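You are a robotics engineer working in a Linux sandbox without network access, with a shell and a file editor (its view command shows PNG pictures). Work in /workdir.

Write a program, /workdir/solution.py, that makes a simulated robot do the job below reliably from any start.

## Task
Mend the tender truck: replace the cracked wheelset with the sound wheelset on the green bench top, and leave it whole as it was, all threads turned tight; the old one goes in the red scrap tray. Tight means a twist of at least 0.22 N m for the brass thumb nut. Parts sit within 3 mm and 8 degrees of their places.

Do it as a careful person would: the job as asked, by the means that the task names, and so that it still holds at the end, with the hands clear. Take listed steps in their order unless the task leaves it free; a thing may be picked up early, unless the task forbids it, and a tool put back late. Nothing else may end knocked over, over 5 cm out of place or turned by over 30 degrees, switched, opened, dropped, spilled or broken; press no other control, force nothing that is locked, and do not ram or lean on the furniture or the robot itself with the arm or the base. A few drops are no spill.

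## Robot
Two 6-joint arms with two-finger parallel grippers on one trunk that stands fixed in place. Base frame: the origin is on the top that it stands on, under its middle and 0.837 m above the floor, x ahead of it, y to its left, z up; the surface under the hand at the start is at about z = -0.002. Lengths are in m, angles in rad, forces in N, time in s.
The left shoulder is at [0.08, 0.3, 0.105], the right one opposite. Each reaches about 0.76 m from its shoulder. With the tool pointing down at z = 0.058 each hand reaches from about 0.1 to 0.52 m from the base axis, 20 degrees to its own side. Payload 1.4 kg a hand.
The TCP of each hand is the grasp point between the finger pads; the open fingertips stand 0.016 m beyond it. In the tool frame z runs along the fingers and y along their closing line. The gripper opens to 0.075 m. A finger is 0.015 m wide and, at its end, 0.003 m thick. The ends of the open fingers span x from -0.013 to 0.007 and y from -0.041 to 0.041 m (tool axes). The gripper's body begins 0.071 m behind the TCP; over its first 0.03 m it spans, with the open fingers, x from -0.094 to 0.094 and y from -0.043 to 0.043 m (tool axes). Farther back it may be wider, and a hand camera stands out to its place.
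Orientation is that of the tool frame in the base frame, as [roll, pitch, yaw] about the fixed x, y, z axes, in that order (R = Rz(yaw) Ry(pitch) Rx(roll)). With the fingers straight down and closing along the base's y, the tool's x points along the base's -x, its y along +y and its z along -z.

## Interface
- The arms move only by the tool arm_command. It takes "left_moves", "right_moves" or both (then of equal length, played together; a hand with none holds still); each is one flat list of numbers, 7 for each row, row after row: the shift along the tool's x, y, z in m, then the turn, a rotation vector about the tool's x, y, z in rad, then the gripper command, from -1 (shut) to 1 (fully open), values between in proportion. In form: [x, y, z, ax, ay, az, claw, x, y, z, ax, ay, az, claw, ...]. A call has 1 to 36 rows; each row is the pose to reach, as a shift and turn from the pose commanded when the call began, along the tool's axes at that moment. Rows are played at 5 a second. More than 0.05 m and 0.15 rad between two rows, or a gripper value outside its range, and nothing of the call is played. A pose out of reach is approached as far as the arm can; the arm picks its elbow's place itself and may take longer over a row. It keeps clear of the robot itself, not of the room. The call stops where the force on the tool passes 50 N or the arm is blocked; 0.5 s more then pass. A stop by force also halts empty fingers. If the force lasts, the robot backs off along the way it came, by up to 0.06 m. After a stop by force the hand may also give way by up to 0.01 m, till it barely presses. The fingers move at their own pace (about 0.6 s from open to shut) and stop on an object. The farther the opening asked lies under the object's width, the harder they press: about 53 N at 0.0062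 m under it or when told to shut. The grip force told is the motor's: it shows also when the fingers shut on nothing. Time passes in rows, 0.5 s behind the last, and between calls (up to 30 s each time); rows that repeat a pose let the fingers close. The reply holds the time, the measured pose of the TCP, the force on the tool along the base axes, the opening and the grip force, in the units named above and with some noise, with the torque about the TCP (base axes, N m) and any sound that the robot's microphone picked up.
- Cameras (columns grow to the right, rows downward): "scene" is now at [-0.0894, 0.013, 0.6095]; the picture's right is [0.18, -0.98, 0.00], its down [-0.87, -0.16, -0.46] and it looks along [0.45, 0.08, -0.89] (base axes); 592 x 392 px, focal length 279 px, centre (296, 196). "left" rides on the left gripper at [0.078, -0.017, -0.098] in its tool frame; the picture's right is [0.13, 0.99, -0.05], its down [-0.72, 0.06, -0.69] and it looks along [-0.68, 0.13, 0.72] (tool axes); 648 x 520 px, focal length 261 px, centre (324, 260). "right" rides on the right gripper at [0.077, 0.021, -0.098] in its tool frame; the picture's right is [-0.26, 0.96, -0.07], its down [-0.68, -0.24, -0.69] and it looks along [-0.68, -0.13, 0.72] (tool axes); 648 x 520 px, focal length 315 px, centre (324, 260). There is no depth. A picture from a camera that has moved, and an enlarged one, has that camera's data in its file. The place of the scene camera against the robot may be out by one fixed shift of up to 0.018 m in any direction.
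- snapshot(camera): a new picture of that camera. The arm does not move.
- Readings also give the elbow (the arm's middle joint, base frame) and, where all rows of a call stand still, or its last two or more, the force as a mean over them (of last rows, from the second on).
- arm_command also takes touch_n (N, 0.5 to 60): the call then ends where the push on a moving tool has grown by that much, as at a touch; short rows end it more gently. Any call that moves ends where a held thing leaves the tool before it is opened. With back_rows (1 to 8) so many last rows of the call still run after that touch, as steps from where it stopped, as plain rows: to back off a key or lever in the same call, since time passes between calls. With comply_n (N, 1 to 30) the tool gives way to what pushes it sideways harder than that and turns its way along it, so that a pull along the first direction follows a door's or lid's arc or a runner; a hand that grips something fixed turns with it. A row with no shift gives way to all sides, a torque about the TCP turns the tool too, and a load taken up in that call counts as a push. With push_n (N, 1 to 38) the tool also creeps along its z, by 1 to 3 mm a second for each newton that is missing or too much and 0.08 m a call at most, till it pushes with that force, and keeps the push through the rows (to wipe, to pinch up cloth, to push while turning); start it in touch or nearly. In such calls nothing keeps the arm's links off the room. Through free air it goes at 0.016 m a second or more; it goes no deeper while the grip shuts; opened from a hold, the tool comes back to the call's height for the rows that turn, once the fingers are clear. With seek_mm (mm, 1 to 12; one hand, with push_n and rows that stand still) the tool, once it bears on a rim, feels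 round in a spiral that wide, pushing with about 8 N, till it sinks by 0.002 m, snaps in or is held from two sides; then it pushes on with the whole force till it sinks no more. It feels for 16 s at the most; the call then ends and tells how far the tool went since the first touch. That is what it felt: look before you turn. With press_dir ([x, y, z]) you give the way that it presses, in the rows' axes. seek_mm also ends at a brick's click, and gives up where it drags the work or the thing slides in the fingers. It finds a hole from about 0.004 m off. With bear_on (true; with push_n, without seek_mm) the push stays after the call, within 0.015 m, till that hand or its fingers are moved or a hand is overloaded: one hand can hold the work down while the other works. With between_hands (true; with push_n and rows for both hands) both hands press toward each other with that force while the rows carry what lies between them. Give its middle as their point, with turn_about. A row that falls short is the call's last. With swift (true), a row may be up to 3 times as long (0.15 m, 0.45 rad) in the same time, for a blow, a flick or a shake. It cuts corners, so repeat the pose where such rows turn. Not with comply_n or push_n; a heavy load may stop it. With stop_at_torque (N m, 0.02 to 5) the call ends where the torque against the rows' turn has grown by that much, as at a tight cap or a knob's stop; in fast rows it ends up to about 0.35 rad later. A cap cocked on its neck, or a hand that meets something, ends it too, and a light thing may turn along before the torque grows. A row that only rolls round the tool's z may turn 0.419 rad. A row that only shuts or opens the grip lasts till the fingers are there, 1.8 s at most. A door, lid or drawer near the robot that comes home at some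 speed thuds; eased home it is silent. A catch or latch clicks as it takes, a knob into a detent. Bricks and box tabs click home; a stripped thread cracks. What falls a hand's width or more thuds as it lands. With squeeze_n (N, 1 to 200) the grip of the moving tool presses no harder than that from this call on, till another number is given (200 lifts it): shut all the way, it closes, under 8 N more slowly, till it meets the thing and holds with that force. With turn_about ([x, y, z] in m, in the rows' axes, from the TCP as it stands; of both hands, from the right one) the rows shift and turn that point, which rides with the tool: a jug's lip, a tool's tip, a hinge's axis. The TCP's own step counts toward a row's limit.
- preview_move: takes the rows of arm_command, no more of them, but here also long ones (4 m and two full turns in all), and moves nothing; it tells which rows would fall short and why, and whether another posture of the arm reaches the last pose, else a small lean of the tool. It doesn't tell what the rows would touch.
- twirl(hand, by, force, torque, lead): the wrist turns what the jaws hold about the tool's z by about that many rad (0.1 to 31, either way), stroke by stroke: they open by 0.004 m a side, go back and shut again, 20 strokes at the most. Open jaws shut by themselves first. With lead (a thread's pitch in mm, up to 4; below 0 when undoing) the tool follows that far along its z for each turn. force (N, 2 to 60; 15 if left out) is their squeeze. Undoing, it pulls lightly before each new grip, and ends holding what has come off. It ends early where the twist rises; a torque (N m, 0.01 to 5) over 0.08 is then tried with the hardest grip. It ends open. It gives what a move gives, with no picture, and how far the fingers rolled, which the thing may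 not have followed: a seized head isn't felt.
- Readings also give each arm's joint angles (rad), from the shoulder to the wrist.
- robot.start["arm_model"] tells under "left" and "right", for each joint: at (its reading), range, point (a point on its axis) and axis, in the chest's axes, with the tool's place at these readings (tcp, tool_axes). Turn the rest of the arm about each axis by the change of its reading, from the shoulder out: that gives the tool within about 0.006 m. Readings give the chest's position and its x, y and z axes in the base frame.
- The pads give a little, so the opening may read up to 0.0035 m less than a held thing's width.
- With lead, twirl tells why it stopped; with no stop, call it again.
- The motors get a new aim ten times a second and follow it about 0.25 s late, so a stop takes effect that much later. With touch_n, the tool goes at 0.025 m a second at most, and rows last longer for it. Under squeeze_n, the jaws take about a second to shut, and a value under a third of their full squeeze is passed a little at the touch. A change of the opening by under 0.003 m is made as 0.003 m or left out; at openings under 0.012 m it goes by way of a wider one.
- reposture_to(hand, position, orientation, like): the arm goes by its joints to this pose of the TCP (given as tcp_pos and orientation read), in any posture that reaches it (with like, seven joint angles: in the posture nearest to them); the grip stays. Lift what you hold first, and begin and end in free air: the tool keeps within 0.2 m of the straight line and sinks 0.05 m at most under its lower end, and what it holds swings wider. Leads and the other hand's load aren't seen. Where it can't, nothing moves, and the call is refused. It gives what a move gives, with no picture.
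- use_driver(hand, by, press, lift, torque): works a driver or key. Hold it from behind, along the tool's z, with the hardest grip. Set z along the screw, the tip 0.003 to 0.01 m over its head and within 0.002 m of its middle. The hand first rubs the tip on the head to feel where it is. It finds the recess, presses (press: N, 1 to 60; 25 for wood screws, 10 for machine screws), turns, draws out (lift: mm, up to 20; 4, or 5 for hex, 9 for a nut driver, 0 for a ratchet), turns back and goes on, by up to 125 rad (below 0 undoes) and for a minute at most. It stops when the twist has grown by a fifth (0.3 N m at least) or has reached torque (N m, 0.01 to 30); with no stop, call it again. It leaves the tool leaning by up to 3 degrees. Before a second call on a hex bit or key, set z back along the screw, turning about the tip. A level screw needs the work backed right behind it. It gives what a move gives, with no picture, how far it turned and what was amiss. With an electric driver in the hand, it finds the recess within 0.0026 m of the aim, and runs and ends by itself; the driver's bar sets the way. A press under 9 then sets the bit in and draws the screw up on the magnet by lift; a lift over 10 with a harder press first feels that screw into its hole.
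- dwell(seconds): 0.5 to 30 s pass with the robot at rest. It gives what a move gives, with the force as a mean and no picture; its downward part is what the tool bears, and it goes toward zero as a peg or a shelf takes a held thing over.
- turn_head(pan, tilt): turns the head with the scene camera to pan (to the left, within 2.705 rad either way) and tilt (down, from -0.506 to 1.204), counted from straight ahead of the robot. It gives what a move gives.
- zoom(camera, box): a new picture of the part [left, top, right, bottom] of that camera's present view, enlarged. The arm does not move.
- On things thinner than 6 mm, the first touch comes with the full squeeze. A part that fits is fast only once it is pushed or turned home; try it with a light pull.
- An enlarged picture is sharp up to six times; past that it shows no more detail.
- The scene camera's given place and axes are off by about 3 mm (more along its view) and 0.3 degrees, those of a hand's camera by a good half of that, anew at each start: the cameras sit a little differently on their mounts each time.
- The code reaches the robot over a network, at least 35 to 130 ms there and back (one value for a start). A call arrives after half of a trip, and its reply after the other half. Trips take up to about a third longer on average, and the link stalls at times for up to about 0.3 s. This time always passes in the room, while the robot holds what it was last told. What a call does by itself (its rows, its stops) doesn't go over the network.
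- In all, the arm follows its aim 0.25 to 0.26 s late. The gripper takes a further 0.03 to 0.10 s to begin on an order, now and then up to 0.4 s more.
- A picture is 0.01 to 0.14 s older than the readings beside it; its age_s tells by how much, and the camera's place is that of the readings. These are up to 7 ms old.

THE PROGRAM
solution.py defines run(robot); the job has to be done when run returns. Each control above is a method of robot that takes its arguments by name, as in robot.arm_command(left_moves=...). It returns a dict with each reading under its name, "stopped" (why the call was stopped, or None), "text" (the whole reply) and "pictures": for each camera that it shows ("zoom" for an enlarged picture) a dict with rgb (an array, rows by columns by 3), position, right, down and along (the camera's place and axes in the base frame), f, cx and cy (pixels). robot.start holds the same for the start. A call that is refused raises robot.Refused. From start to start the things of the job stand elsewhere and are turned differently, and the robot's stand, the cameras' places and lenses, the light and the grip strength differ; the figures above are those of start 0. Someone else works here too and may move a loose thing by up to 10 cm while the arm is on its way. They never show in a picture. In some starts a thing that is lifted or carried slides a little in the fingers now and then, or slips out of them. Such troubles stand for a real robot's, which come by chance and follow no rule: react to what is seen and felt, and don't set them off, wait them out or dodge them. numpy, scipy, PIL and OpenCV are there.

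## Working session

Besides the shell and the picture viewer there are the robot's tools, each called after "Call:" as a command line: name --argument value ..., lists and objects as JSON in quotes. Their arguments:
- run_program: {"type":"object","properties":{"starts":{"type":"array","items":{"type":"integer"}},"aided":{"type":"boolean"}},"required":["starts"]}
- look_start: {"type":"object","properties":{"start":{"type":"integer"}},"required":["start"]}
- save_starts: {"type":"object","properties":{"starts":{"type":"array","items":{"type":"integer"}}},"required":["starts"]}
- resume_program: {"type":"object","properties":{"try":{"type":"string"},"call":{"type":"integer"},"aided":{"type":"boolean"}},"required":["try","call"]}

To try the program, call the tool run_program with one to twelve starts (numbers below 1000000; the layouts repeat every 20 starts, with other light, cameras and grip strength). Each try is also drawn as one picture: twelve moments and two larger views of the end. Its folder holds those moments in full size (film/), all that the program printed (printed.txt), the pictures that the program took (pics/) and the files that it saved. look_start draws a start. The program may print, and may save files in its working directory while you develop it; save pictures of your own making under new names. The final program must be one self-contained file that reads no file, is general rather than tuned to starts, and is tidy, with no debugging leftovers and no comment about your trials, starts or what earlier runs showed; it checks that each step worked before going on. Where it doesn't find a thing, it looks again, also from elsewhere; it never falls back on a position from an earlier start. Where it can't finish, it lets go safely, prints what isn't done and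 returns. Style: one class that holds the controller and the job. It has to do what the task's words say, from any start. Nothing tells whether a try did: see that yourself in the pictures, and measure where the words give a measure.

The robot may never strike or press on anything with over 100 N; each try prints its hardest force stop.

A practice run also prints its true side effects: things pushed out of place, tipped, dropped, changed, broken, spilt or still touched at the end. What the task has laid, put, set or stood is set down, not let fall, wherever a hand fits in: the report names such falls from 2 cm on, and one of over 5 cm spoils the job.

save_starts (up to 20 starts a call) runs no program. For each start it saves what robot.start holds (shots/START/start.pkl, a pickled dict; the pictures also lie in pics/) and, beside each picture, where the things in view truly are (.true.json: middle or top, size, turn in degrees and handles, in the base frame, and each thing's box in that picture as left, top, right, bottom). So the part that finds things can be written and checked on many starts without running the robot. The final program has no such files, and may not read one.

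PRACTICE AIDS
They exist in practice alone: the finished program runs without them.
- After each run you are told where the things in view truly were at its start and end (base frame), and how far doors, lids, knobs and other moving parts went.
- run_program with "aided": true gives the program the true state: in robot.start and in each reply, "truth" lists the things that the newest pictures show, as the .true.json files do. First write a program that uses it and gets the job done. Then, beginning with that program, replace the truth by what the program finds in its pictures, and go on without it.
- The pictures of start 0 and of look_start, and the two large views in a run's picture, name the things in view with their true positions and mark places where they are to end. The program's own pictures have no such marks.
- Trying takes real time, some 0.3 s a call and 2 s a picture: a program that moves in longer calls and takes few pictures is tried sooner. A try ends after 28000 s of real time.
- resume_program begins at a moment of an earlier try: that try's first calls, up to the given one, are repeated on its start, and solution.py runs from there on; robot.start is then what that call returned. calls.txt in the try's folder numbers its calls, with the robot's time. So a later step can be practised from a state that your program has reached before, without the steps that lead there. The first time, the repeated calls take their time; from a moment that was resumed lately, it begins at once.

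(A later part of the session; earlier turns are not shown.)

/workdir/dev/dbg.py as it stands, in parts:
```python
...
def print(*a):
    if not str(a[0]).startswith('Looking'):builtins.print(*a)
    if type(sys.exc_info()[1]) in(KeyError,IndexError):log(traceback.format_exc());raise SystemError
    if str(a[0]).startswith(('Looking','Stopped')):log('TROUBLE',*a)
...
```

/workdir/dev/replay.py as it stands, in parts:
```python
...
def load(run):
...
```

```bash
cd /workdir/dev && cat dbg.py xa.py xb.py b.sh sm.py; ls ../runs | tail -15
```

```text
import sys, pickle, time, traceback, builtins
OUT=open('out.txt','w',buffering=1)
def log(*a): OUT.write(' '.join(map(str,a))+'\n')
def print(*a):
    if not str(a[0]).startswith('Looking'):builtins.print(*a)
    if type(sys.exc_info()[1]) in(KeyError,IndexError):log(traceback.format_exc());raise SystemError
    if str(a[0]).startswith(('Looking','Stopped')):log('TROUBLE',*a)
def mm(v): return np.round(np.asarray(v)*1e3,1).tolist()
def dg(v): return np.round(np.asarray(v)/DEG,1).tolist()
class Spy:
    def __init__(s,r):
        s.r=r;s.start=r.start;s.Refused=r.Refused;s.n=0;s.m=None;s.tape=[('start',{},s.strip(r.start))];s.truth=r.start.get('truth');s.npic=0
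    def strip(s,r): return {**r,'pictures':{c:{k:v for k,v in p.items() if k!='rgb'} for c,p in r.get('pictures',{}).items()}}
    def __getattr__(s,name):
        def f(**k):
            s.n+=1
            try: r=getattr(s.r,name)(**k)
            except s.Refused as e: log(s.n,name,'REFUSED',e);raise
            s.tape.append((name,k,s.strip(r)))
            if r.get('truth'):s.truth=r['truth']
            if r.get('pictures'): s.npic+=1
            h=k.get('hand') or ('left' if 'left_moves' in k else 'right' if 'right_moves' in k else None)
            if h and h+'_tcp_pos' in r:
                extra=[l for l in r['text'].split('\n') if not l.startswith(('left_','right_','chest','head','time','left joints allow','right joints allow'))]
                mv=k.get(h+'_moves');o={a:(np.round(b,3).tolist()) for a,b in k.items() if 'moves' not in a and a!='hand'}
                want=''
                if mv and s.m: want='n%d aim%s'%(len(mv)//7,mm(carry(s.m.arms[h].aim,mv[-7:-4])))
                log(s.n,'%.0fs'%r['time'],name[:5],h[0],want,o or '','at',mm(r[h+'_tcp_pos']),'F',r[h+'_ft_force'],'Tz',r[h+'_ft_torque'][2],'gap',mm(r[h+'_finger_gap']),r[h+'_gripper_force'],'q',np.round(r[h+'_joint angles'][4:7:2],2).tolist(),r['stopped'] or '',extra or '')
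            return r
        return f
class Dbg(TruckMender):
    DRAW=True;quiet=False
    def hunt(s,n,v,*a):
        s.quiet=True;q,p=super().hunt(n,v,*a);s.quiet=False
        if p is not None:
            b=s.belief();s.place(n,p,None,doubt(0,0));log('   hunt@%d'%s.robot.n,v.camera,n,'%.2f'%q,mm(p[:3,3]),dg(np.arccos(p[2,2])))
            if s.DRAW:cv2.imwrite('f%03d_h.jpg'%s.robot.n,s.draw(v,[n]),[1,85])
            s.adopt(b)
        return q,p
    def fit(s,views,names):
        q=super().fit(views,names)
        if s.quiet:return q
        log('   fit@%d'%s.robot.n,'+'.join(v.camera for v in views),' '.join('%s=%.2f'%x for x in q.items()),'s=%.4f'%s.scale)
        if s.DRAW:
            for i,v in enumerate(views): cv2.imwrite('f%03d_%d%s.jpg'%(s.robot.n,i,v.camera[0]),s.draw(v,names),[1,85])
        return q
    def draw(s,v,names,z=1.2):
        o=s.outline(v,names);im=cv2.resize(v.picture['rgb'][...,::-1],None,fx=z,fy=z,interpolation=cv2.INTER_CUBIC)
        if len(o.points)>1:
            for u,n,a in zip(o.pixels,o.normals,nearest_edges(v.image,o.pixels,o.normals,1)[2]):
                t=n[::-1]*[1,-1]*1.2
                p,q=[tuple(np.round(((u+k*t+.5)*z-.5)*16).astype(int).tolist()) for k in(-1,1)]
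                cv2.line(im,p,q,(255,255,0) if a>0.4 else (255,0,255),1,cv2.LINE_AA,4)
        return im
    def tell(s,*names):
        key={'nut':'thumb nut','keeper':'keeper plate','cracked':'cracked wheelset','spare':'sound wheelset','sound':'sound wheelset','truck':'walnut tender truck'}
        for n in names:
            p=s.spot(n,(0,0,{'nut':7.5,'keeper':4.5,'truck':-14.5}.get(n,0)))[:3,3]
            c=[t for t in s.robot.truth or [] if key[n] in t['name'] and 'centre' in t]
            R=s.relative(n,'truck');line=['   ',n,'in truck',mm(R[:3,3]),dg(turn_of(R))]
            if c:
                t=min(c,key=lambda t:np.linalg.norm(t['centre']-p));line+=['| true',t['centre'],t['yaw'],t['tilt'],'err',mm(p-t['centre'])]
                if n=='truck':line+=['scale %.4f true %.4f'%(s.scale,t['size'][0]/.176),'bench',mm(s.bench_height()),[t['foot_top_z'][0] for t in s.robot.truth if 'leaflet' in t['name']][:1]]
            log(*line)
    def rel(s,n,h):
        R=s.relative(n,h);log('   ',n,'in',h,mm(R[:3,3]),dg(turn_of(R@pose(turn=(0,np.pi,0)))),'hand err',mm((s.world(h)-s.arms[h].read)[:3,3]),dg(turn_of(s.world(h)@inverse(s.arms[h].read))))
    def watch(s,h,n,w=None,pulling=False):
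        try: super().watch(h,n,w,pulling)
        finally:
            s.rel(n,h);s.tell(n)
            if pulling:log('    PULL',n,mm(s.relative(n,'truck')[2,3]),'truck',mm(s.frames['truck'].pose[2,3]-JIG_DEPTH*MM),dg(turn_of(s.frames['truck'].pose)),'true',[(t['centre'][2],t['tilt']) for t in s.robot.truth or [] if t['name'] in('walnut tender truck','brass thumb nut')])
    def plan(s,n,w):
        t=time.process_time();k=s.robot.n;p=super().plan(n,w)
        if not p:return log('PLAN none',n)
        G=s.world(p.where)@p.place
        log('PLAN',n,p.where,p.hand,'tips',mm(carry(p.grip,(0,0,FINGERTIP))),'head',dg(heading_of(p.grip,1)-np.pi/2),'tilt',dg(np.arccos(-p.grip[2,2])),'goal',mm(G[:3,3]),dg(heading_of(G)),'%.1fs'%(time.process_time()-t),s.robot.n-k);return p
    def prepare(s):
        super().prepare();s.view('scene');s.tell('truck','spare');s.save()
    def undo_nut(s):
        log('STEP undo');super().undo_nut();s.save()
    def move(s,n,w):
        log('STEP',n,w);super().move(n,w);s.save()
    def tighten_nut(s):
        log('STEP tighten');super().tighten_nut();s.tell('spare','sound','keeper');s.save()
    def regain(s,n):
        if RESUME and s.setbacks>5:raise SystemError
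        s.save();super().regain(n);log('REGAINED',s.frames[n].parent);s.tell(n)
    def save(s):
        pickle.dump({k:v for k,v in vars(s).items() if k!='robot'},open('state%d.pkl'%s.robot.n,'wb'));log('   SAVED',s.robot.n)
def upgrade(m):
    for h,a in m.arms.items():
        if not hasattr(a,'error'):a.error=pose((m.world(h)-a.read)[:3,3],turn_of(m.world(h)@inverse(a.read)))
    for k in('bare_room','tall','first_sight'):
        v=getattr(m,k,None)
        if v is not None and len(v)==280:setattr(m,k,np.concatenate([v[:40][::-1],v]))
RESUME=None
def run(robot):
    spy=Spy(robot);t=time.time()
    try:
        if RESUME:
            m=Dbg.__new__(Dbg);vars(m).update(pickle.load(open('/workdir/runs/%s/state%d.pkl'%RESUME,'rb')));m.robot=spy;spy.n=RESUME[1]
            upgrade(m)
            for n,f in m.frames.items():
                if n in SHAPES:f.shape=SHAPES[n]
        else: m=Dbg(spy)
        spy.m=m;trial(m)
    except Exception: log(traceback.format_exc());print('EXC',traceback.format_exc().split('\n')[-2])
    log('real %.0f s'%(time.time()-t));pickle.dump(spy.tape,open('tape.pkl','wb'))
def trial(m): m.mend()
def trial(m):
    rng=np.random.default_rng(int(abs(m.robot.start['left_tcp_pos'][2]*1e4+m.lenses['scene']['f']*100)))
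    P={'keeper':.65,'nut':rng.choice([0,.5]),'cracked':rng.choice([0,0,.5]),'spare':rng.choice([0,0,.5])};st={'on':False}
    def travel(s,h,t):
        st['on']=bool(s.held(h)) and s.setbacks<4 and rng.random()<P[s.held(h)[0]]
        TruckMender.travel(s,h,t)
    def command(s,h,rows,**k):
        if not st['on']:return TruckMender.command(s,h,rows,**k)
        st['on']=False;rows=rows[:rng.integers(1,len(rows)+1)];a=rows[-1][0];c=claw_for(s.reading[h+'_finger_gap']+.008);log('DROP',s.held(h),mm(a[:3,3]))
        TruckMender.command(s,h,rows+[(a,c)]*3+[(a,-1)]*4)
        raise LookupError('injected')
    Dbg.travel=travel;Dbg.command=command
    m.mend()
#!/bin/bash
# brief log: b.sh RUN [from-pattern] [width]
cat /workdir/runs/$1*/out.txt | awk -v p="${2:-.}" '$0~p{f=1} f' | grep -vE " in (left|right) |SAVED" | sed 's/arm_c //; s/, / /g; s/^ *//; s/scene+//; s/ s=.*//; s/ q \[[^]]*\] */ /; s/squeeze_n/sq/; s/stop_at_torque/T/; s/ Tz [^ ]*//; s/ in truck//' | cut -c1-${3:-150}
# summary of a run: python3 sm.py 016 [start]
import sys,glob,re,numpy as np
for d in sorted(glob.glob('/workdir/runs/%s*'%sys.argv[1]),key=lambda d:int(d.split('start')[-1])):
    L=open(d+'/out.txt').read().split('\n');out=[d.split('_')[-1]];force=0;last=None;n=0;cur=None;lo={}
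    for l in L:
        w=l.split()
        if w and w[0].isdigit():
            n=int(w[0]);m=re.search(r'gap ([\d.]+) ([\d.]+)',l)
            if m:
                force=float(m[2])
                if force<5:last=None
            for key,t in(('left the tool','LEFT'),('heard:','HEARD'),('out of reach','REACH'),('would meet','MEET'),('blocked','BLOCK'),('force on','FORCE'),('REFUSED','REFUSED')):
                if re.search(key,l):out.append('%s@%d'%(t,n))
        elif l.startswith('STEP'):out.append('|%s%s@%d'%(w[1][:3],'>'+w[2][:2] if len(w)>2 else '',n))
        elif l.startswith('TROUBLE') and 'injected' not in l:out.append('TROUBLE@%d(%s)'%(n,' '.join(w[4:8])))
        elif l.startswith('DROP'):out.append('DROP')
        elif l.startswith('REGAINED'):out.append('->'+w[1])
        elif re.match(r'\w+Error|Refused',l):out.append('FAIL@%d %s'%(n,l[:70]))
        elif l.startswith('real'):out.append(l)
        elif len(w)>3 and w[1]=='in' and w[2] in('left','right') and force>5:
            v=np.array([float(x) for x in re.findall(r'-?[\d.]+',l.split('hand')[0])])
            if last is not None and np.linalg.norm((v-last)[:3])>1.5:out.append('slide@%d%s'%(n,np.round(v-last,1).tolist()))
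            last=v
    print(' '.join(out).replace(', ',','))
024_start38
025_start33
026_start33
027_start40
027_start41
027_start42
027_start44
027_start45
027_start46
027_start47
027_start48
027_start49
027_start50
027_start51
027_start53
```

```bash
cd /workdir/dev && python3 sm.py 027_start53; ./b.sh 027_start53 "STEP keeper bench" 170 | head -110
```

```text
start53 |und@21 |nut>be@161 |kee>be@292 LEFT@346 TROUBLE@346(keeper has slipped out) ->None |kee>be@348 REACH@366 MEET@366 TROUBLE@368(hand could move the) ->None |kee>be@370 REACH@431 MEET@431 REACH@434 MEET@434 REACH@437 MEET@437 REACH@440 MEET@440 TROUBLE@440(fingers do not get) ->None |kee>be@443 TROUBLE@512(fingers do not get) ->None |kee>be@516 TROUBLE@583(fingers do not get) ->None |kee>be@587 TROUBLE@655(fingers do not get) ->None |kee>be@659 TROUBLE@730(fingers do not get) ->None |kee>be@734 TROUBLE@802(fingers do not get) ->None |kee>be@806 TROUBLE@874(fingers do not get) ->None |kee>be@878 TROUBLE@948(fingers do not get) ->None |kee>be@952 |cra>tr@1040 |spa>tr@1102 |kee>tr@1166 LEFT@1227 TROUBLE@1227(keeper has slipped out) ->None |kee>tr@1230 TROUBLE@1283(keeper lies otherwise than) ->None |kee>tr@1288 slide@1356[-0.1,0.0,2.2,-0.6,-0.2,0.2] |nut>tr@1379 |tig@1450 real 1524 s
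STEP keeper bench
295 288s r n32 aim[266.8 -319.5 182.3]  at [266.0 -318.9 179.7] F [0.5 0.2 -1.8] gap 42.6 0.1 
PLAN keeper bench right tips [0.0 0.0 2.1] head -180.0 tilt 0.0 goal [95.0 -90.0 -2.9] -93.1 0.7s 33
330 296s r n19 aim[203.8 -92.2 116.4]  at [204.3 -91.9 118.6] F [1.4 0.1 1.5] gap 63.5 0.0 
fit@332 right jig=0.93 truck=0.70 keeper=0.92 cracked=0.74 sound=0.76
keeper [-0.0 0.1 -0.0] [-0.0 -0.0 0.1] | true [0.204 -0.09 0.062] -93.0 0 err [1.0 -0.6 -0.4]
333 298s r n2 aim[200.6 -90.2 94.5]  at [200.6 -90.0 96.1] F [0.1 0.1 1.4] gap 63.5 0.1 
fit@335 right jig=0.93 truck=0.61 keeper=0.94 cracked=0.74 sound=0.72
keeper [-0.0 0.1 -0.0] [-0.0 -0.0 0.0] | true [0.204 -0.09 0.062] -93.0 0 err [1.0 -0.7 -0.4]
336 302s r n10 aim[202.0 -90.2 75.3]  at [201.5 -91.3 75.1] F [0.6 1.8 1.6] gap 63.5 0.0 
fit@338 right jig=0.93 truck=0.65 keeper=0.95 cracked=0.73 sound=0.68
keeper [-0.0 0.1 -0.0] [-0.0 -0.0 0.0] | true [0.204 -0.09 0.062] -93.0 0 err [1.0 -0.7 -0.4]
339 305s r n1 aim[202.0 -90.2 75.3] {'sq': 200} at [201.4 -91.3 75.2] F [-0.8 -0.6 -0.2] gap 48.6 58.0 
340 306s r n3 aim[202.0 -90.2 84.3]  at [201.9 -91.7 81.8] F [-1.1 -1.4 -1.4] gap 48.6 57.5 
fit@342 right jig=0.93 truck=0.62 keeper=0.96 cracked=0.71 sound=0.76
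keeper [-0.0 0.3 6.3] [-0.2 -0.0 -0.1] | true [0.205 -0.09 0.068] -93.0 0 err [0.1 -0.4 0.3]
PULL keeper 6.3 truck -0.4 [0.1 -0.2 0.2] true [(0.005 0) (0.041 0)]
343 309s r n8 aim[202.0 -90.2 106.9]  at [201.7 -90.4 104.7] F [-1.6 -0.4 -2.3] gap 48.6 57.8 
fit@345 right jig=0.93 truck=0.65 keeper=0.96 cracked=0.69 sound=0.77
keeper [-0.9 1.4 27.4] [-0.4 0.0 -0.1] | true [0.205 -0.089 0.091] -93.0 0 err [0.9 -0.5 0.1]
PULL keeper 27.4 truck -0.2 [0.3 -0.1 0.1] true [(0.005 0) (0.041 0)]
346 314s r n13 aim[91.2 -91.3 30.0]  at [95.9 -91.5 49.5] F [0.2 -1.7 -0.4] gap 0.0 41.7 stopped in row 12 (right hand): the held thing left the tool; the commanded pose 
TROUBLE Looking again: the keeper has slipped out of the fingers.
347 315s r n1 aim[95.9 -91.5 49.5] {'sq': 200} at [95.9 -91.5 49.4] F [-0.6 -1.1 -0.8] gap 16.0 0.0 
348 320s r n26 aim[264.2 -318.5 181.1]  at [263.5 -317.6 179.5] F [0.7 0.1 0.9] gap 16.0 0.1 
fit@349 scene keeper=0.33
fit@350 scene keeper=0.59
hunt@353 scene keeper 0.99 [118.3 -87.7 -3.8] 0.4
hunt@353 scene keeper 0.99 [118.4 -87.7 -4.0] 0.5
REGAINED None
keeper [1.5 -81.0 -54.6] [0.0 -0.1 3.1] | true [0.118 -0.087 0.001] -90.0 0 err [-0.2 -0.5 1.7]
STEP keeper bench
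PLAN none keeper
357 351s l n35 aim[125.4 -81.5 58.1]  at [125.5 -82.5 58.4] F [-0.8 -0.6 1.5] gap 13.8 0.0 
fit@359 left keeper=0.96
keeper [1.8 -80.4 -56.3] [0.5 -0.6 2.9] | true [0.118 -0.087 0.001] -90.0 0 err [0.2 -0.7 0.2]
360 352s l n2 aim[127.0 -84.5 34.8]  at [125.8 -81.7 34.9] F [-0.5 5.2 -0.7] gap 13.8 0.1 
361 353s l n1 aim[127.0 -84.5 31.8]  at [125.3 -83.4 32.4] F [0.3 0.1 0.7] gap 13.8 0.1 
362 354s l n1 aim[127.0 -84.5 28.8]  at [125.4 -83.3 29.8] F [1.6 -0.4 0.9] gap 13.8 0.0 
363 355s l n1 aim[127.0 -84.5 25.8]  at [125.0 -83.5 29.7] F [1.6 -3.2 2.6] gap 13.8 0.0 
364 355s l n1 aim[127.0 -84.5 22.8]  at [125.6 -83.5 29.4] F [-0.4 -1.2 3.9] gap 13.8 0.1 
365 356s l n1 aim[125.6 -83.5 29.4]  at [125.2 -83.2 29.9] F [-0.5 -0.6 2.0] gap 13.8 0.1 
366 362s l n27 aim[81.0 -106.1 15.4]  at [90.7 -99.4 30.2] F [1.4 2.4 5.3] gap 13.8 0.0 ["left hand out of reach approached as far as the arm can: row 26 (row 26: the arm
367 363s l n1 aim[90.7 -99.4 30.2]  at [90.7 -99.4 30.2] F [2.1 2.0 4.9] gap 13.8 0.0 
368 365s l n6 aim[90.7 -99.4 60.2]  at [89.9 -103.5 43.3] F [0.1 -5.3 1.0] gap 13.8 0.1 
TROUBLE Looking again: no hand could move the keeper from where it was.
369 372s l n36 aim[271.4 308.3 183.9]  at [267.6 304.8 163.5] F [0.5 -0.6 1.3] gap 13.8 0.0 
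370 373s l n2 aim[277.0 321.1 187.7]  at [272.4 318.0 167.8] F [-1.6 0.2 -0.9] gap 13.8 0.1 
fit@371 scene keeper=0.34
fit@372 scene keeper=0.11
hunt@375 scene keeper 0.96 [84.8 -103.3 -3.0] 0.2
hunt@375 scene keeper 0.98 [85.4 -103.7 -4.9] 0.9
REGAINED None
keeper [17.8 -111.2 -53.7] [0.3 -0.6 2.4] | true [0.084 -0.103 0.001] -91.0 0 err [0.3 0.0 2.8]
STEP keeper bench
376 396s l n3 aim[277.0 321.1 187.7]  at [274.2 318.5 168.2] F [-1.0 -0.4 -0.8] gap 13.8 0.0 
PLAN keeper bench right tips [0.0 0.0 2.1] head -180.0 tilt 0.0 goal [80.0 90.0 -2.2] -63.2 0.5s 47
425 406s r n25 aim[80.3 -103.0 57.1]  at [81.1 -101.5 59.2] F [0.1 0.4 0.7] gap 63.7 0.1 
fit@427 right keeper=0.99
keeper [17.6 -111.0 -54.5] [-0.5 -0.3 2.4] | true [0.084 -0.103 0.001] -91.0 0 err [0.5 0.2 2.1]
428 407s r n2 aim[79.8 -104.9 37.2]  at [79.1 -104.4 39.1] F [-1.6 0.0 2.0] gap 63.7 0.0 
fit@430 right keeper=0.99
keeper [17.8 -110.8 -54.8] [-0.1 0.3 2.5] | true [0.084 -0.103 0.001] -91.0 0 err [0.7 -0.0 1.9]
431 408s r n10 aim[80.2 -103.4 17.1]  at [79.1 -104.5 39.2] F [-1.3 -0.4 0.1] gap 63.7 0.0 ["right hand out of reach approached as far as the arm can: row 1 (row 1: the a
fit@433 right keeper=0.99
keeper [17.9 -110.8 -54.8] [0.1 0.4 2.5] | true [0.084 -0.103 0.001] -91.0 0 err [0.7 -0.1 1.8]
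434 410s r n11 aim[80.4 -103.3 14.4]  at [79.1 -104.5 39.2] F [-0.7 -0.3 0.9] gap 63.7 0.0 ["right hand out of reach approached as far as the arm can: row 1 (row 1: the a
fit@436 right keeper=0.99
keeper [17.9 -110.8 -54.9] [0.0 0.5 2.5] | true [0.084 -0.103 0.001] -91.0 0 err [0.7 -0.1 1.8]
437 411s r n11 aim[80.6 -103.1 14.4]  at [79.1 -104.5 39.2] F [0.5 0.3 0.9] gap 63.7 0.1 ["right hand out of reach approached as far as the arm can: row 1 (row 1: the arm
fit@439 right keeper=0.99
keeper [17.9 -110.8 -54.9] [0.0 0.6 2.6] | true [0.084 -0.103 0.001] -91.0 0 err [0.7 -0.2 1.8]
440 412s r n11 aim[80.8 -103.0 14.4]  at [79.1 -104.5 39.2] F [-0.7 -0.2 0.9] gap 63.7 0.0 ["right hand out of reach approached as far as the arm can: row 1 (row 1: the a
fit@442 right keeper=0.99
keeper [17.9 -110.8 -54.9] [0.0 0.6 2.6] | true [0.084 -0.103 0.001] -91.0 0 err [0.7 -0.2 1.8]
TROUBLE Looking again: the fingers do not get round the keeper.
443 419s r n26 aim[262.6 -318.8 181.6]  at [264.4 -316.8 179.1] F [-1.3 0.8 -0.7] gap 63.7 0.0 
fit@444 scene keeper=0.34
hunt@447 scene keeper 0.96 [84.8 -103.3 -2.9] 0.2
hunt@447 scene keeper 0.98 [85.3 -103.7 -4.5] 0.9
REGAINED None
keeper [17.9 -111.2 -53.7] [0.2 -0.6 2.4] | true [0.084 -0.103 0.001] -91.0 0 err [0.2 0.0 3.1]
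STEP keeper bench
PLAN keeper bench left tips [0.0 0.0 2.8] head 0.0 tilt 8.0 goal [80.0 90.0 -1.9] -63.2 0.5s 47
496 451s l n36 aim[93.2 -91.5 94.7]  at [90.5 -96.0 81.2] F [1.2 -2.5 1.5] gap 63.7 0.0 
497 452s l n2 aim[93.2 -91.5 64.2]  at [89.3 -94.9 50.6] F [0.8 -2.4 1.5] gap 63.7 0.1 
fit@499 left keeper=0.97
keeper [18.2 -110.8 -55.0] [0.1 -1.0 2.3] | true [0.084 -0.103 0.001] -91.0 0 err [0.6 -0.4 1.8]
500 454s l n2 aim[93.7 -95.2 41.2]  at [89.3 -97.1 25.3] F [-0.1 -3.6 0.0] gap 63.7 0.1 
fit@502 left keeper=0.91
keeper [18.3 -110.8 -55.2] [0.2 -1.1 2.3] | true [0.084 -0.103 0.001] -91.0 0 err [0.6 -0.4 1.7]
503 457s l n10 aim[93.5 -98.3 21.7]  at [88.0 -100.1 19.7] F [0.4 0.0 6.1] gap 63.5 0.1 
fit@505 left keeper=0.95
keeper [18.4 -110.6 -55.9] [0.1 -1.1 2.3] | true [0.084 -0.103 0.001] -91.0 0 err [0.8 -0.5 1.1]
506 460s l n9 aim[96.4 -97.3 22.3]  at [89.1 -99.9 19.8] F [-0.4 -1.4 5.9] gap 63.5 0.0 
fit@508 left keeper=0.95
keeper [18.4 -110.4 -56.1] [0.2 -1.2 2.4] | true [0.084 -0.103 0.001] -91.0 0 err [1.0 -0.5 0.8]
509 463s l n9 aim[97.5 -96.5 23.0]  at [89.4 -99.9 19.9] F [-1.1 3.7 5.4] gap 63.5 0.0 
fit@511 left keeper=0.95
keeper [18.4 -110.5 -56.1] [0.2 -1.3 2.4] | true [0.084 -0.103 0.001] -91.0 0 err [0.9 -0.5 0.9]
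512 466s l n9 aim[97.5 -95.9 23.7]  at [89.4 -99.8 19.9] F [-1.1 2.3 4.9] gap 63.4 0.0 
fit@514 left keeper=0.93
keeper [18.4 -110.4 -56.2] [0.2 -1.3 2.4] | true [0.084 -0.103 0.001] -91.0 0 err [0.9 -0.5 0.7]
TROUBLE Looking again: the fingers do not get round the keeper.
515 474s l n36 aim[261.7 282.8 171.6]  at [258.4 280.7 152.9] F [-1.3 1.0 -1.7] gap 63.7 0.0 
516 475s l n4 aim[278.1 320.6 186.4]  at [276.1 315.3 167.5] F [-2.1 -0.8 -1.9] gap 63.7 0.1 
fit@517 scene keeper=0.34
fit@518 scene keeper=0.96
REGAINED None
keeper [18.4 -110.4 -56.2] [0.2 -1.3 2.4] | true [0.084 -0.103 0.001] -91.0 0 err [0.9 -0.5 0.7]
```

```bash
cd /workdir/runs; grep -hE "^(346|366|431) " 027_start53/out.txt | cut -c1-900; echo; cat 0*/out.txt | grep -oE "(stopped in row|out of reach).*" | sed -E 's/[-0-9.]+/N/g; s/left|right/H/g' | cut -c1-330 | sort | uniq -c | sort -rn | head -30
```

```text
346 314s arm_c r n13 aim[91.2, -91.3, 30.0]  at [95.9, -91.5, 49.5] F [0.2, -1.7, -0.4] Tz -0.01 gap 0.0 41.7 q [1.0, -0.12] stopped in row 12 (right hand): the held thing left the tool; the commanded pose is now the measured one ['stopped in row 12 (right hand): the held thing left the tool; the commanded pose is now the measured one']
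366 362s arm_c l n27 aim[81.0, -106.1, 15.4]  at [90.7, -99.4, 30.2] F [1.4, 2.4, 5.3] Tz -0.02 gap 13.8 0.0 q [1.26, -0.26]  ["left hand out of reach, approached as far as the arm can: row 26 (row 26: the arm would meet the robot's body; short by 0.003 m and 0.0 rad)"]
431 408s arm_c r n10 aim[80.2, -103.4, 17.1]  at [79.1, -104.5, 39.2] F [-1.3, -0.4, 0.1] Tz -0.02 gap 63.7 0.0 q [0.97, -0.1]  ["right hand out of reach, approached as far as the arm can: row 1 (row 1: the arm would meet the robot's body; short by 0.009 m and 0.0 rad)"]

     86 stopped in row N (H hand): the torque grew by the amount asked; the commanded pose is now the measured one ['stopped in row N (H hand): the torque grew by the amount asked; the commanded pose is now the measured one']
     58 out of reach, approached as far as the arm can: row N (row N: the arm would meet the robot's body; short by N m and N rad)"]
     38 out of reach, approached as far as the arm can: row N (row N: joint N at its end (N is at the shoulder); short by N m and N rad)']
     15 stopped in row N (H hand): the held thing H the tool; the commanded pose is now the measured one ['stopped in row N (H hand): the held thing H the tool; the commanded pose is now the measured one']
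      4 out of reach, approached as far as the arm can: row N (row N: the arm would meet the other arm; short by N m and N rad)']
      3 stopped in row N (H hand): the force on the tool passed its limit at N N (the readings are from after the stop); the commanded pose is now the measured one ['stops so far: N, the hardest at N N', 'stopped in row N (H hand): the force on the tool passed its limit at N N (the readings are from after the stop); the commanded pose i
      2 stopped in row N (H hand): the torque grew by the amount asked; the commanded pose is now the measured one ['stops so far: N, the hardest at N N', 'stopped in row N (H hand): the torque grew by the amount asked; the commanded pose is now the measured one']
      2 stopped in row N (H hand): the force on the tool changed by as much as was asked; the commanded pose now lies on the row's line, as far along as the tool got ["stopped in row N (H hand): the force on the tool changed by as much as was asked; the commanded pose now lies on the row's line, as far along as the tool got"]
      1 stopped in row N (H hand): the held thing H the tool; the commanded pose is now the measured one ['heard: thud', 'stopped in row N (H hand): the held thing H the tool; the commanded pose is now the measured one']
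      1 out of reach, approached as far as the arm can: row N (row N: the arm would meet the robot's body; short by N m and N rad)", 'stops so far: N, the hardest at N N']
```

```bash
cd /workdir/dev; cat > t20.py <<'E'
import pickle,sys
T=pickle.load(open('/workdir/runs/027_start53/tape.pkl','rb'))
for n in list(range(377,384))+[423,424,431,434]:
    name,k,r=T[n]
    print(n,name,list(k),r['text'][-600:].replace('\n',' | ') if name!='snapshot' else '')
    if n in(431,):print(r['right_joint angles'])
E
python3 t20.py
```

```text
377 snapshot ['camera'] 
378 preview_move ['left_moves'] left hand would fall short: row 6, 7, 8 (row 6: the arm would meet the robot's body; short by 0.009 m and 0.0 rad; no clear posture reaches the last pose from here; it does with the tool turned by [0.017, 0.262, 0.0] rad about the base axes)
379 preview_move ['left_moves'] every row is in reach
380 preview_move ['left_moves'] every row is in reach
381 preview_move ['left_moves'] every row is in reach
382 preview_move ['left_moves'] every row is in reach
383 preview_move ['left_moves'] every row is in reach
423 preview_move ['right_moves'] every row is in reach
424 preview_move ['right_moves'] every row is in reach
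431 arm_command ['right_moves'] right_orientation: [3.08, 0.01, -1.593] | right_ft_force: [-1.3, -0.4, 0.1] | right_ft_torque: [-0.05, -0.05, -0.02] | right_finger_gap: 0.0637 | right_gripper_force: 0.0 | right_joint angles: [1.443, -0.065, 0.0, 2.236, 0.967, 1.51, -0.103] | right_elbow: [0.06, -0.297, 0.3679] | right hand out of reach, approached as far as the arm can: row 1 (row 1: the arm would meet the robot's body; short by 0.009 m and 0.0 rad) | right joints allow a turn about the tool's z of: [2.269, 0.0] | chest position: [0.0001, 0.0001, 0.105] | chest axes: [[1.0, 0.0, 0.0], [0.0, 1.0, 0.0], [0.0, 0.0, 1.0]] | head pan, tilt: [0.0, 1.1]
[1.443, -0.065, 0.0, 2.236, 0.967, 1.51, -0.103]
434 arm_command ['right_moves'] 92] | right_orientation: [3.08, 0.01, -1.593] | right_ft_force: [-0.7, -0.3, 0.9] | right_ft_torque: [0.0, -0.01, 0.0] | right_finger_gap: 0.0637 | right_gripper_force: 0.0 | right_joint angles: [1.443, -0.065, 0.0, 2.236, 0.967, 1.51, -0.103] | right_elbow: [0.06, -0.297, 0.3679] | right hand out of reach, approached as far as the arm can: row 1 (row 1: the arm would meet the robot's body; short by 0.008 m and 0.0 rad) | right joints allow a turn about the tool's z of: [2.269, 0.0] | chest position: [0.0001, 0.0001, 0.105] | chest axes: [[1.0, 0.0, 0.0], [0.0, 1.0, 0.0], [0.0, 0.0, 1.0]] | head pan, tilt: [0.0, 1.1]
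```

```bash
cd /workdir/dev && python3 sm.py 027_start48; ./b.sh 027_start48 "STEP nut truck" 150 | grep -E "^(PLAN|TROUBLE|REGAINED|STEP|nut|hunt)" | sed -n 8,125p
```

```text
start48 |und@21 |nut>be@158 |kee>be@288 |cra>tr@352 |spa>tr@407 |kee>tr@479 |nut>tr@581 TROUBLE@722(nut is not where) ->None |nut>tr@736 TROUBLE@873(nut lies otherwise than) ->None |nut>tr@887 TROUBLE@991(nut lies otherwise than) ->None |nut>tr@1004 TROUBLE@1138(hand could move the) ->None |nut>tr@1150 TROUBLE@1271(nut lies otherwise than) ->None |nut>tr@1282 TROUBLE@1411(nut is not where) ->None |nut>tr@1414 TROUBLE@1507(nut lies otherwise than) ->None |nut>tr@1510 |tig@1664 real 1788 s
nut [-2.0 -2.4 33.9] [0.5 -0.4 120.1] | true [0.291 0.084 0.097] -111.0 1 err [0.7 -1.5 -0.9]
nut [-0.0 0.6 21.1] [0.2 0.2 120.1] | true [0.294 0.083 0.084] -111.0 1 err [0.9 -2.1 -0.3]
nut [-0.4 0.4 17.1] [0.1 -0.2 120.1] | true [0.294 0.083 0.08] -111.0 1 err [0.6 -1.7 -0.4]
nut [-0.2 -0.0 14.7] [-0.1 -0.1 -0.0] | true [0.286 0.104 0.076] -171.0 90 err [8.4 -22.9 1.2]
TROUBLE Looking again: the nut is not where it was.
hunt@730 scene nut 0.71 [281.3 95.2 84.3] 86.4
hunt@731 scene nut 0.41 [333.0 -342.2 0.9] 0.1
hunt@731 scene nut 0.55 [339.5 -347.3 -1.4] 39.1
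hunt@732 scene nut 0.22 [277.6 -513.5 -2.4] 0.2
hunt@732 scene nut 0.49 [250.7 -482.1 45.7] 93.3
hunt@734 left nut 0.60 [280.7 102.5 60.7] 18.4
hunt@737 right nut 0.69 [281.1 102.6 71.2] 27.4
REGAINED None
nut [-33.8 -13.2 30.6] [-109.7 31.3 -100.1] | true [0.286 0.104 0.076] -171.0 90 err [-6.7 1.3 9.0]
STEP nut truck
PLAN nut bench right tips [-2.0 0.0 8.8] head 0.0 tilt 54.0 goal [305.0 -105.0 2.9] -23.9 0.3s 11
nut [-31.4 -8.1 23.9] [-108.2 31.7 -102.0] | true [0.286 0.104 0.076] -171.0 90 err [-1.5 -0.6 2.6]
nut [-31.7 -7.5 23.2] [-107.8 32.2 -102.8] | true [0.286 0.104 0.076] -171.0 90 err [-1.0 -0.2 2.1]
nut [-33.9 -7.4 22.5] [-107.2 32.3 -103.5] | true [0.286 0.104 0.076] -171.0 90 err [-1.3 1.9 1.6]
nut [-35.0 -7.3 22.3] [-106.7 32.4 -104.0] | true [0.286 0.104 0.076] -171.0 90 err [-1.3 2.9 1.4]
nut [-33.3 -8.6 28.5] [-126.4 -4.0 -125.5] | true [0.285 0.102 0.082] -171.0 91 err [-1.3 3.2 1.5]
nut [189.3 -14.4 -54.1] [9.0 -16.1 59.5] | true [0.302 -0.105 0.006] 27.0 180 err [-3.4 0.4 3.0]
PLAN nut truck left tips [0.0 -0.0 3.4] head -60.0 tilt 0.0 goal [294.7 80.9 70.6] 6.1 0.9s 83
nut [189.1 -14.6 -54.2] [9.0 -16.4 59.5] | true [0.302 -0.105 0.006] 27.0 180 err [-3.6 0.5 2.9]
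nut [189.3 -14.5 -54.3] [9.1 -16.6 59.5] | true [0.302 -0.105 0.006] 27.0 180 err [-3.5 0.3 2.8]
TROUBLE Looking again: the nut lies otherwise than it seemed.
hunt@881 scene nut 0.74 [299.3 -104.8 -0.7] 0.1
hunt@881 scene nut 0.83 [281.8 -99.7 36.3] 33.5
hunt@882 scene nut 0.36 [332.6 -342.2 -0.2] 0.1
hunt@882 scene nut 0.54 [374.1 -366.4 -41.7] 50.2
hunt@883 scene nut 0.22 [279.8 -518.0 0.5] 0.2
hunt@883 scene nut 0.63 [274.6 -502.3 21.3] 119.0
hunt@885 left nut 0.76 [298.9 -101.6 0.4] 0.3
hunt@885 left nut 0.79 [294.1 -95.8 7.4] 2.6
hunt@888 right nut 0.80 [292.7 -100.9 0.1] 0.3
hunt@888 right nut 0.81 [294.0 -100.1 -5.1] 2.3
REGAINED None
nut [181.3 -32.7 -19.1] [33.5 -2.4 -28.6] | true [0.302 -0.105 0.006] 27.0 180 err [-24.2 6.2 36.4]
STEP nut truck
PLAN nut truck left tips [0.0 0.0 3.4] head -30.0 tilt 0.0 goal [294.7 80.9 70.6] -23.9 0.9s 96
nut [187.6 -5.0 -63.3] [30.5 -7.6 -30.9] | true [0.302 -0.105 0.006] 27.0 180 err [4.2 3.6 -6.8]
TROUBLE Looking again: the nut lies otherwise than it seemed.
hunt@998 scene nut 0.74 [299.1 -104.8 -0.5] 0.1
hunt@998 scene nut 0.78 [309.9 -107.6 -16.2] 2.6
hunt@999 scene nut 0.39 [328.4 -345.0 -1.1] 0.1
hunt@999 scene nut 0.55 [303.8 -330.6 49.3] 104.9
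hunt@1000 scene nut 0.21 [277.2 -514.7 -2.5] 0.0
hunt@1000 scene nut 0.53 [264.8 -494.5 32.3] 92.2
hunt@1002 left nut 0.75 [302.5 -102.2 0.2] 0.2
hunt@1002 left nut 0.78 [301.6 -104.5 -0.2] 3.4
hunt@1005 right nut 0.78 [293.5 -100.9 0.3] 0.2
hunt@1005 right nut 0.81 [292.9 -103.7 3.7] 1.7
REGAINED None
nut [186.9 -22.4 -34.3] [-174.8 39.8 2.2] | true [0.302 -0.105 0.006] 27.0 180 err [-9.3 1.1 8.0]
STEP nut truck
PLAN nut bench right tips [0.0 0.0 8.9] head -240.0 tilt 144.0 goal [125.0 -15.0 17.1] -73.8 1.1s 88
nut [187.1 -19.7 -32.6] [-175.2 39.8 2.9] | true [0.302 -0.105 0.006] 27.0 180 err [-6.8 1.2 9.8]
nut [187.3 -19.6 -31.9] [-173.6 39.5 2.5] | true [0.302 -0.105 0.006] 27.0 180 err [-6.5 1.0 10.4]
nut [182.7 -13.5 -34.7] [174.2 -39.7 0.5] | true [0.302 -0.105 0.006] 27.0 180 err [-1.5 6.0 7.7]
nut [182.9 -13.5 -34.6] [174.5 -39.7 0.7] | true [0.302 -0.105 0.006] 27.0 180 err [-1.3 5.8 7.9]
nut [184.1 -15.6 -29.1] [133.3 119.1 -0.7] | true [0.301 -0.107 0.011] 27.0 179 err [-2.3 6.3 8.3]
nut [68.0 -169.2 -60.0] [107.4 27.4 -21.4] | true [0.126 -0.007 0.011] -86.0 90 err [3.7 3.2 -17.8]
PLAN none nut
nut [85.8 -159.9 -66.6] [107.0 30.3 -20.6] | true [0.126 -0.007 0.011] -86.0 90 err [14.7 -13.5 -24.3]
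TROUBLE Looking again: no hand could move the nut from where it was.
hunt@1144 scene nut 0.59 [151.5 -1.8 0.7] 0.4
hunt@1144 scene nut 0.58 [153.0 -1.5 -2.0] 2.6
hunt@1145 scene nut 0.36 [332.6 -342.5 0.9] 0.1
hunt@1145 scene nut 0.49 [352.9 -348.7 -12.0] 51.6
hunt@1146 scene nut 0.23 [279.9 -517.8 1.0] 0.1
hunt@1146 scene nut 0.53 [284.8 -499.5 11.7] 86.4
hunt@1148 left nut 0.35 [155.5 5.7 0.7] 0.1
hunt@1148 left nut 0.42 [157.7 4.5 5.6] 21.1
hunt@1151 right nut 0.76 [149.4 2.4 0.6] 0.3
hunt@1151 right nut 0.79 [149.6 -11.7 16.2] 3.5
REGAINED None
nut [78.9 -156.1 -21.3] [168.4 59.4 -5.3] | true [0.152 -0.002 0.006] -98.0 0 err [-1.9 -10.1 20.5]
STEP nut truck
PLAN nut bench right tips [0.0 0.0 8.9] head -240.0 tilt 144.0 goal [305.0 -105.0 17.4] -103.8 1.2s 110
nut [67.9 -158.2 -25.7] [-168.5 -59.4 0.6] | true [0.152 -0.002 0.006] -98.0 0 err [-4.6 0.2 16.1]
nut [53.9 -164.1 9.7] [164.7 58.1 7.4] | true [0.152 -0.002 0.006] -98.0 0 err [-12.5 12.2 51.0]
TROUBLE Looking again: the nut lies otherwise than it seemed.
hunt@1279 scene nut 0.66 [151.6 -1.8 0.6] 0.6
hunt@1279 scene nut 0.65 [152.4 -0.9 -0.8] 4.2
hunt@1280 scene nut 0.35 [332.8 -342.7 0.3] 0.1
hunt@1280 scene nut 0.50 [304.3 -322.3 50.3] 69.0
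hunt@1281 scene nut 0.26 [284.9 -507.6 -2.8] 0.3
hunt@1281 scene nut 0.62 [268.5 -493.9 31.8] 119.0
hunt@1283 left nut 0.91 [158.3 7.2 0.7] 0.1
hunt@1283 left nut 0.94 [162.7 0.6 -13.5] 2.6
REGAINED None
nut [65.9 -148.9 -36.7] [-142.2 -108.9 -3.6] | true [0.152 -0.002 0.006] -98.0 0 err [4.5 2.8 5.4]
STEP nut truck
PLAN nut bench right tips [0.0 0.0 8.9] head -240.0 tilt 144.0 goal [305.0 -105.0 17.4] -103.8 1.0s 90
nut [68.0 -153.1 -39.2] [-142.5 -109.1 -2.5] | true [0.152 -0.002 0.006] -98.0 0 err [0.5 0.3 3.0]
nut [67.8 -152.6 -39.1] [-142.7 -109.3 -2.3] | true [0.152 -0.002 0.006] -98.0 0 err [0.8 0.6 3.1]
nut [68.2 -152.3 -38.5] [-142.9 -109.4 -2.4] | true [0.152 -0.002 0.006] -98.0 0 err [1.2 0.2 3.6]
nut [69.1 -154.9 -37.4] [-141.4 -108.3 3.1] | true [0.152 -0.002 0.006] -98.0 0 err [-1.4 -0.4 4.7]
nut [68.4 -154.8 -37.5] [-141.1 -108.1 3.8] | true [0.152 -0.002 0.006] -98.0 0 err [-1.3 0.3 4.7]
nut [72.7 -155.0 -31.6] [-133.1 -120.1 1.0] | true [0.152 -0.005 0.012] -99.0 1 err [-1.1 -1.2 4.5]
nut [189.2 -9.6 -38.7] [111.4 -0.1 -40.5] | true [0.282 -0.093 0.006] 167.0 0 err [16.6 -9.2 9.2]
TROUBLE Looking again: the nut is not where it was.
hunt@1418 scene nut 0.92 [281.6 -92.6 0.2] 0.4
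hunt@1418 scene nut 0.91 [282.6 -92.8 -1.1] 1.3
REGAINED None
nut [174.1 -32.5 -55.5] [0.1 0.1 47.9] | true [0.282 -0.093 0.006] 167.0 0 err [-0.9 0.4 2.2]
STEP nut truck
PLAN nut truck right tips [0.0 0.0 3.4] head 30.0 tilt 0.0 goal [294.4 80.8 71.0] 96.1 0.9s 83
nut [196.9 -64.4 -60.8] [0.9 -1.3 49.7] | true [0.233 -0.132 0.006] 177.0 0 err [19.2 13.9 -3.2]
TROUBLE Looking again: the nut lies otherwise than it seemed.
hunt@1515 scene nut 0.92 [213.1 -147.3 0.6] 0.3
hunt@1515 scene nut 0.94 [214.9 -148.3 -2.5] 1.6
REGAINED None
nut [222.1 -107.5 -55.2] [-0.2 -0.0 139.1] | true [0.214 -0.148 0.006] -179.0 0 err [-1.1 0.7 2.2]
STEP nut truck
PLAN nut truck right tips [0.0 0.0 3.4] head 90.0 tilt 0.0 goal [294.4 80.8 71.0] -113.9 1.1s 113
nut [222.4 -106.9 -55.5] [0.8 -0.9 139.1] | true [0.214 -0.148 0.006] -179.0 0 err [-0.6 0.4 1.9]
nut [222.2 -107.1 -55.9] [1.2 -0.5 139.1] | true [0.214 -0.148 0.006] -179.0 0 err [-0.8 0.6 1.5]
```

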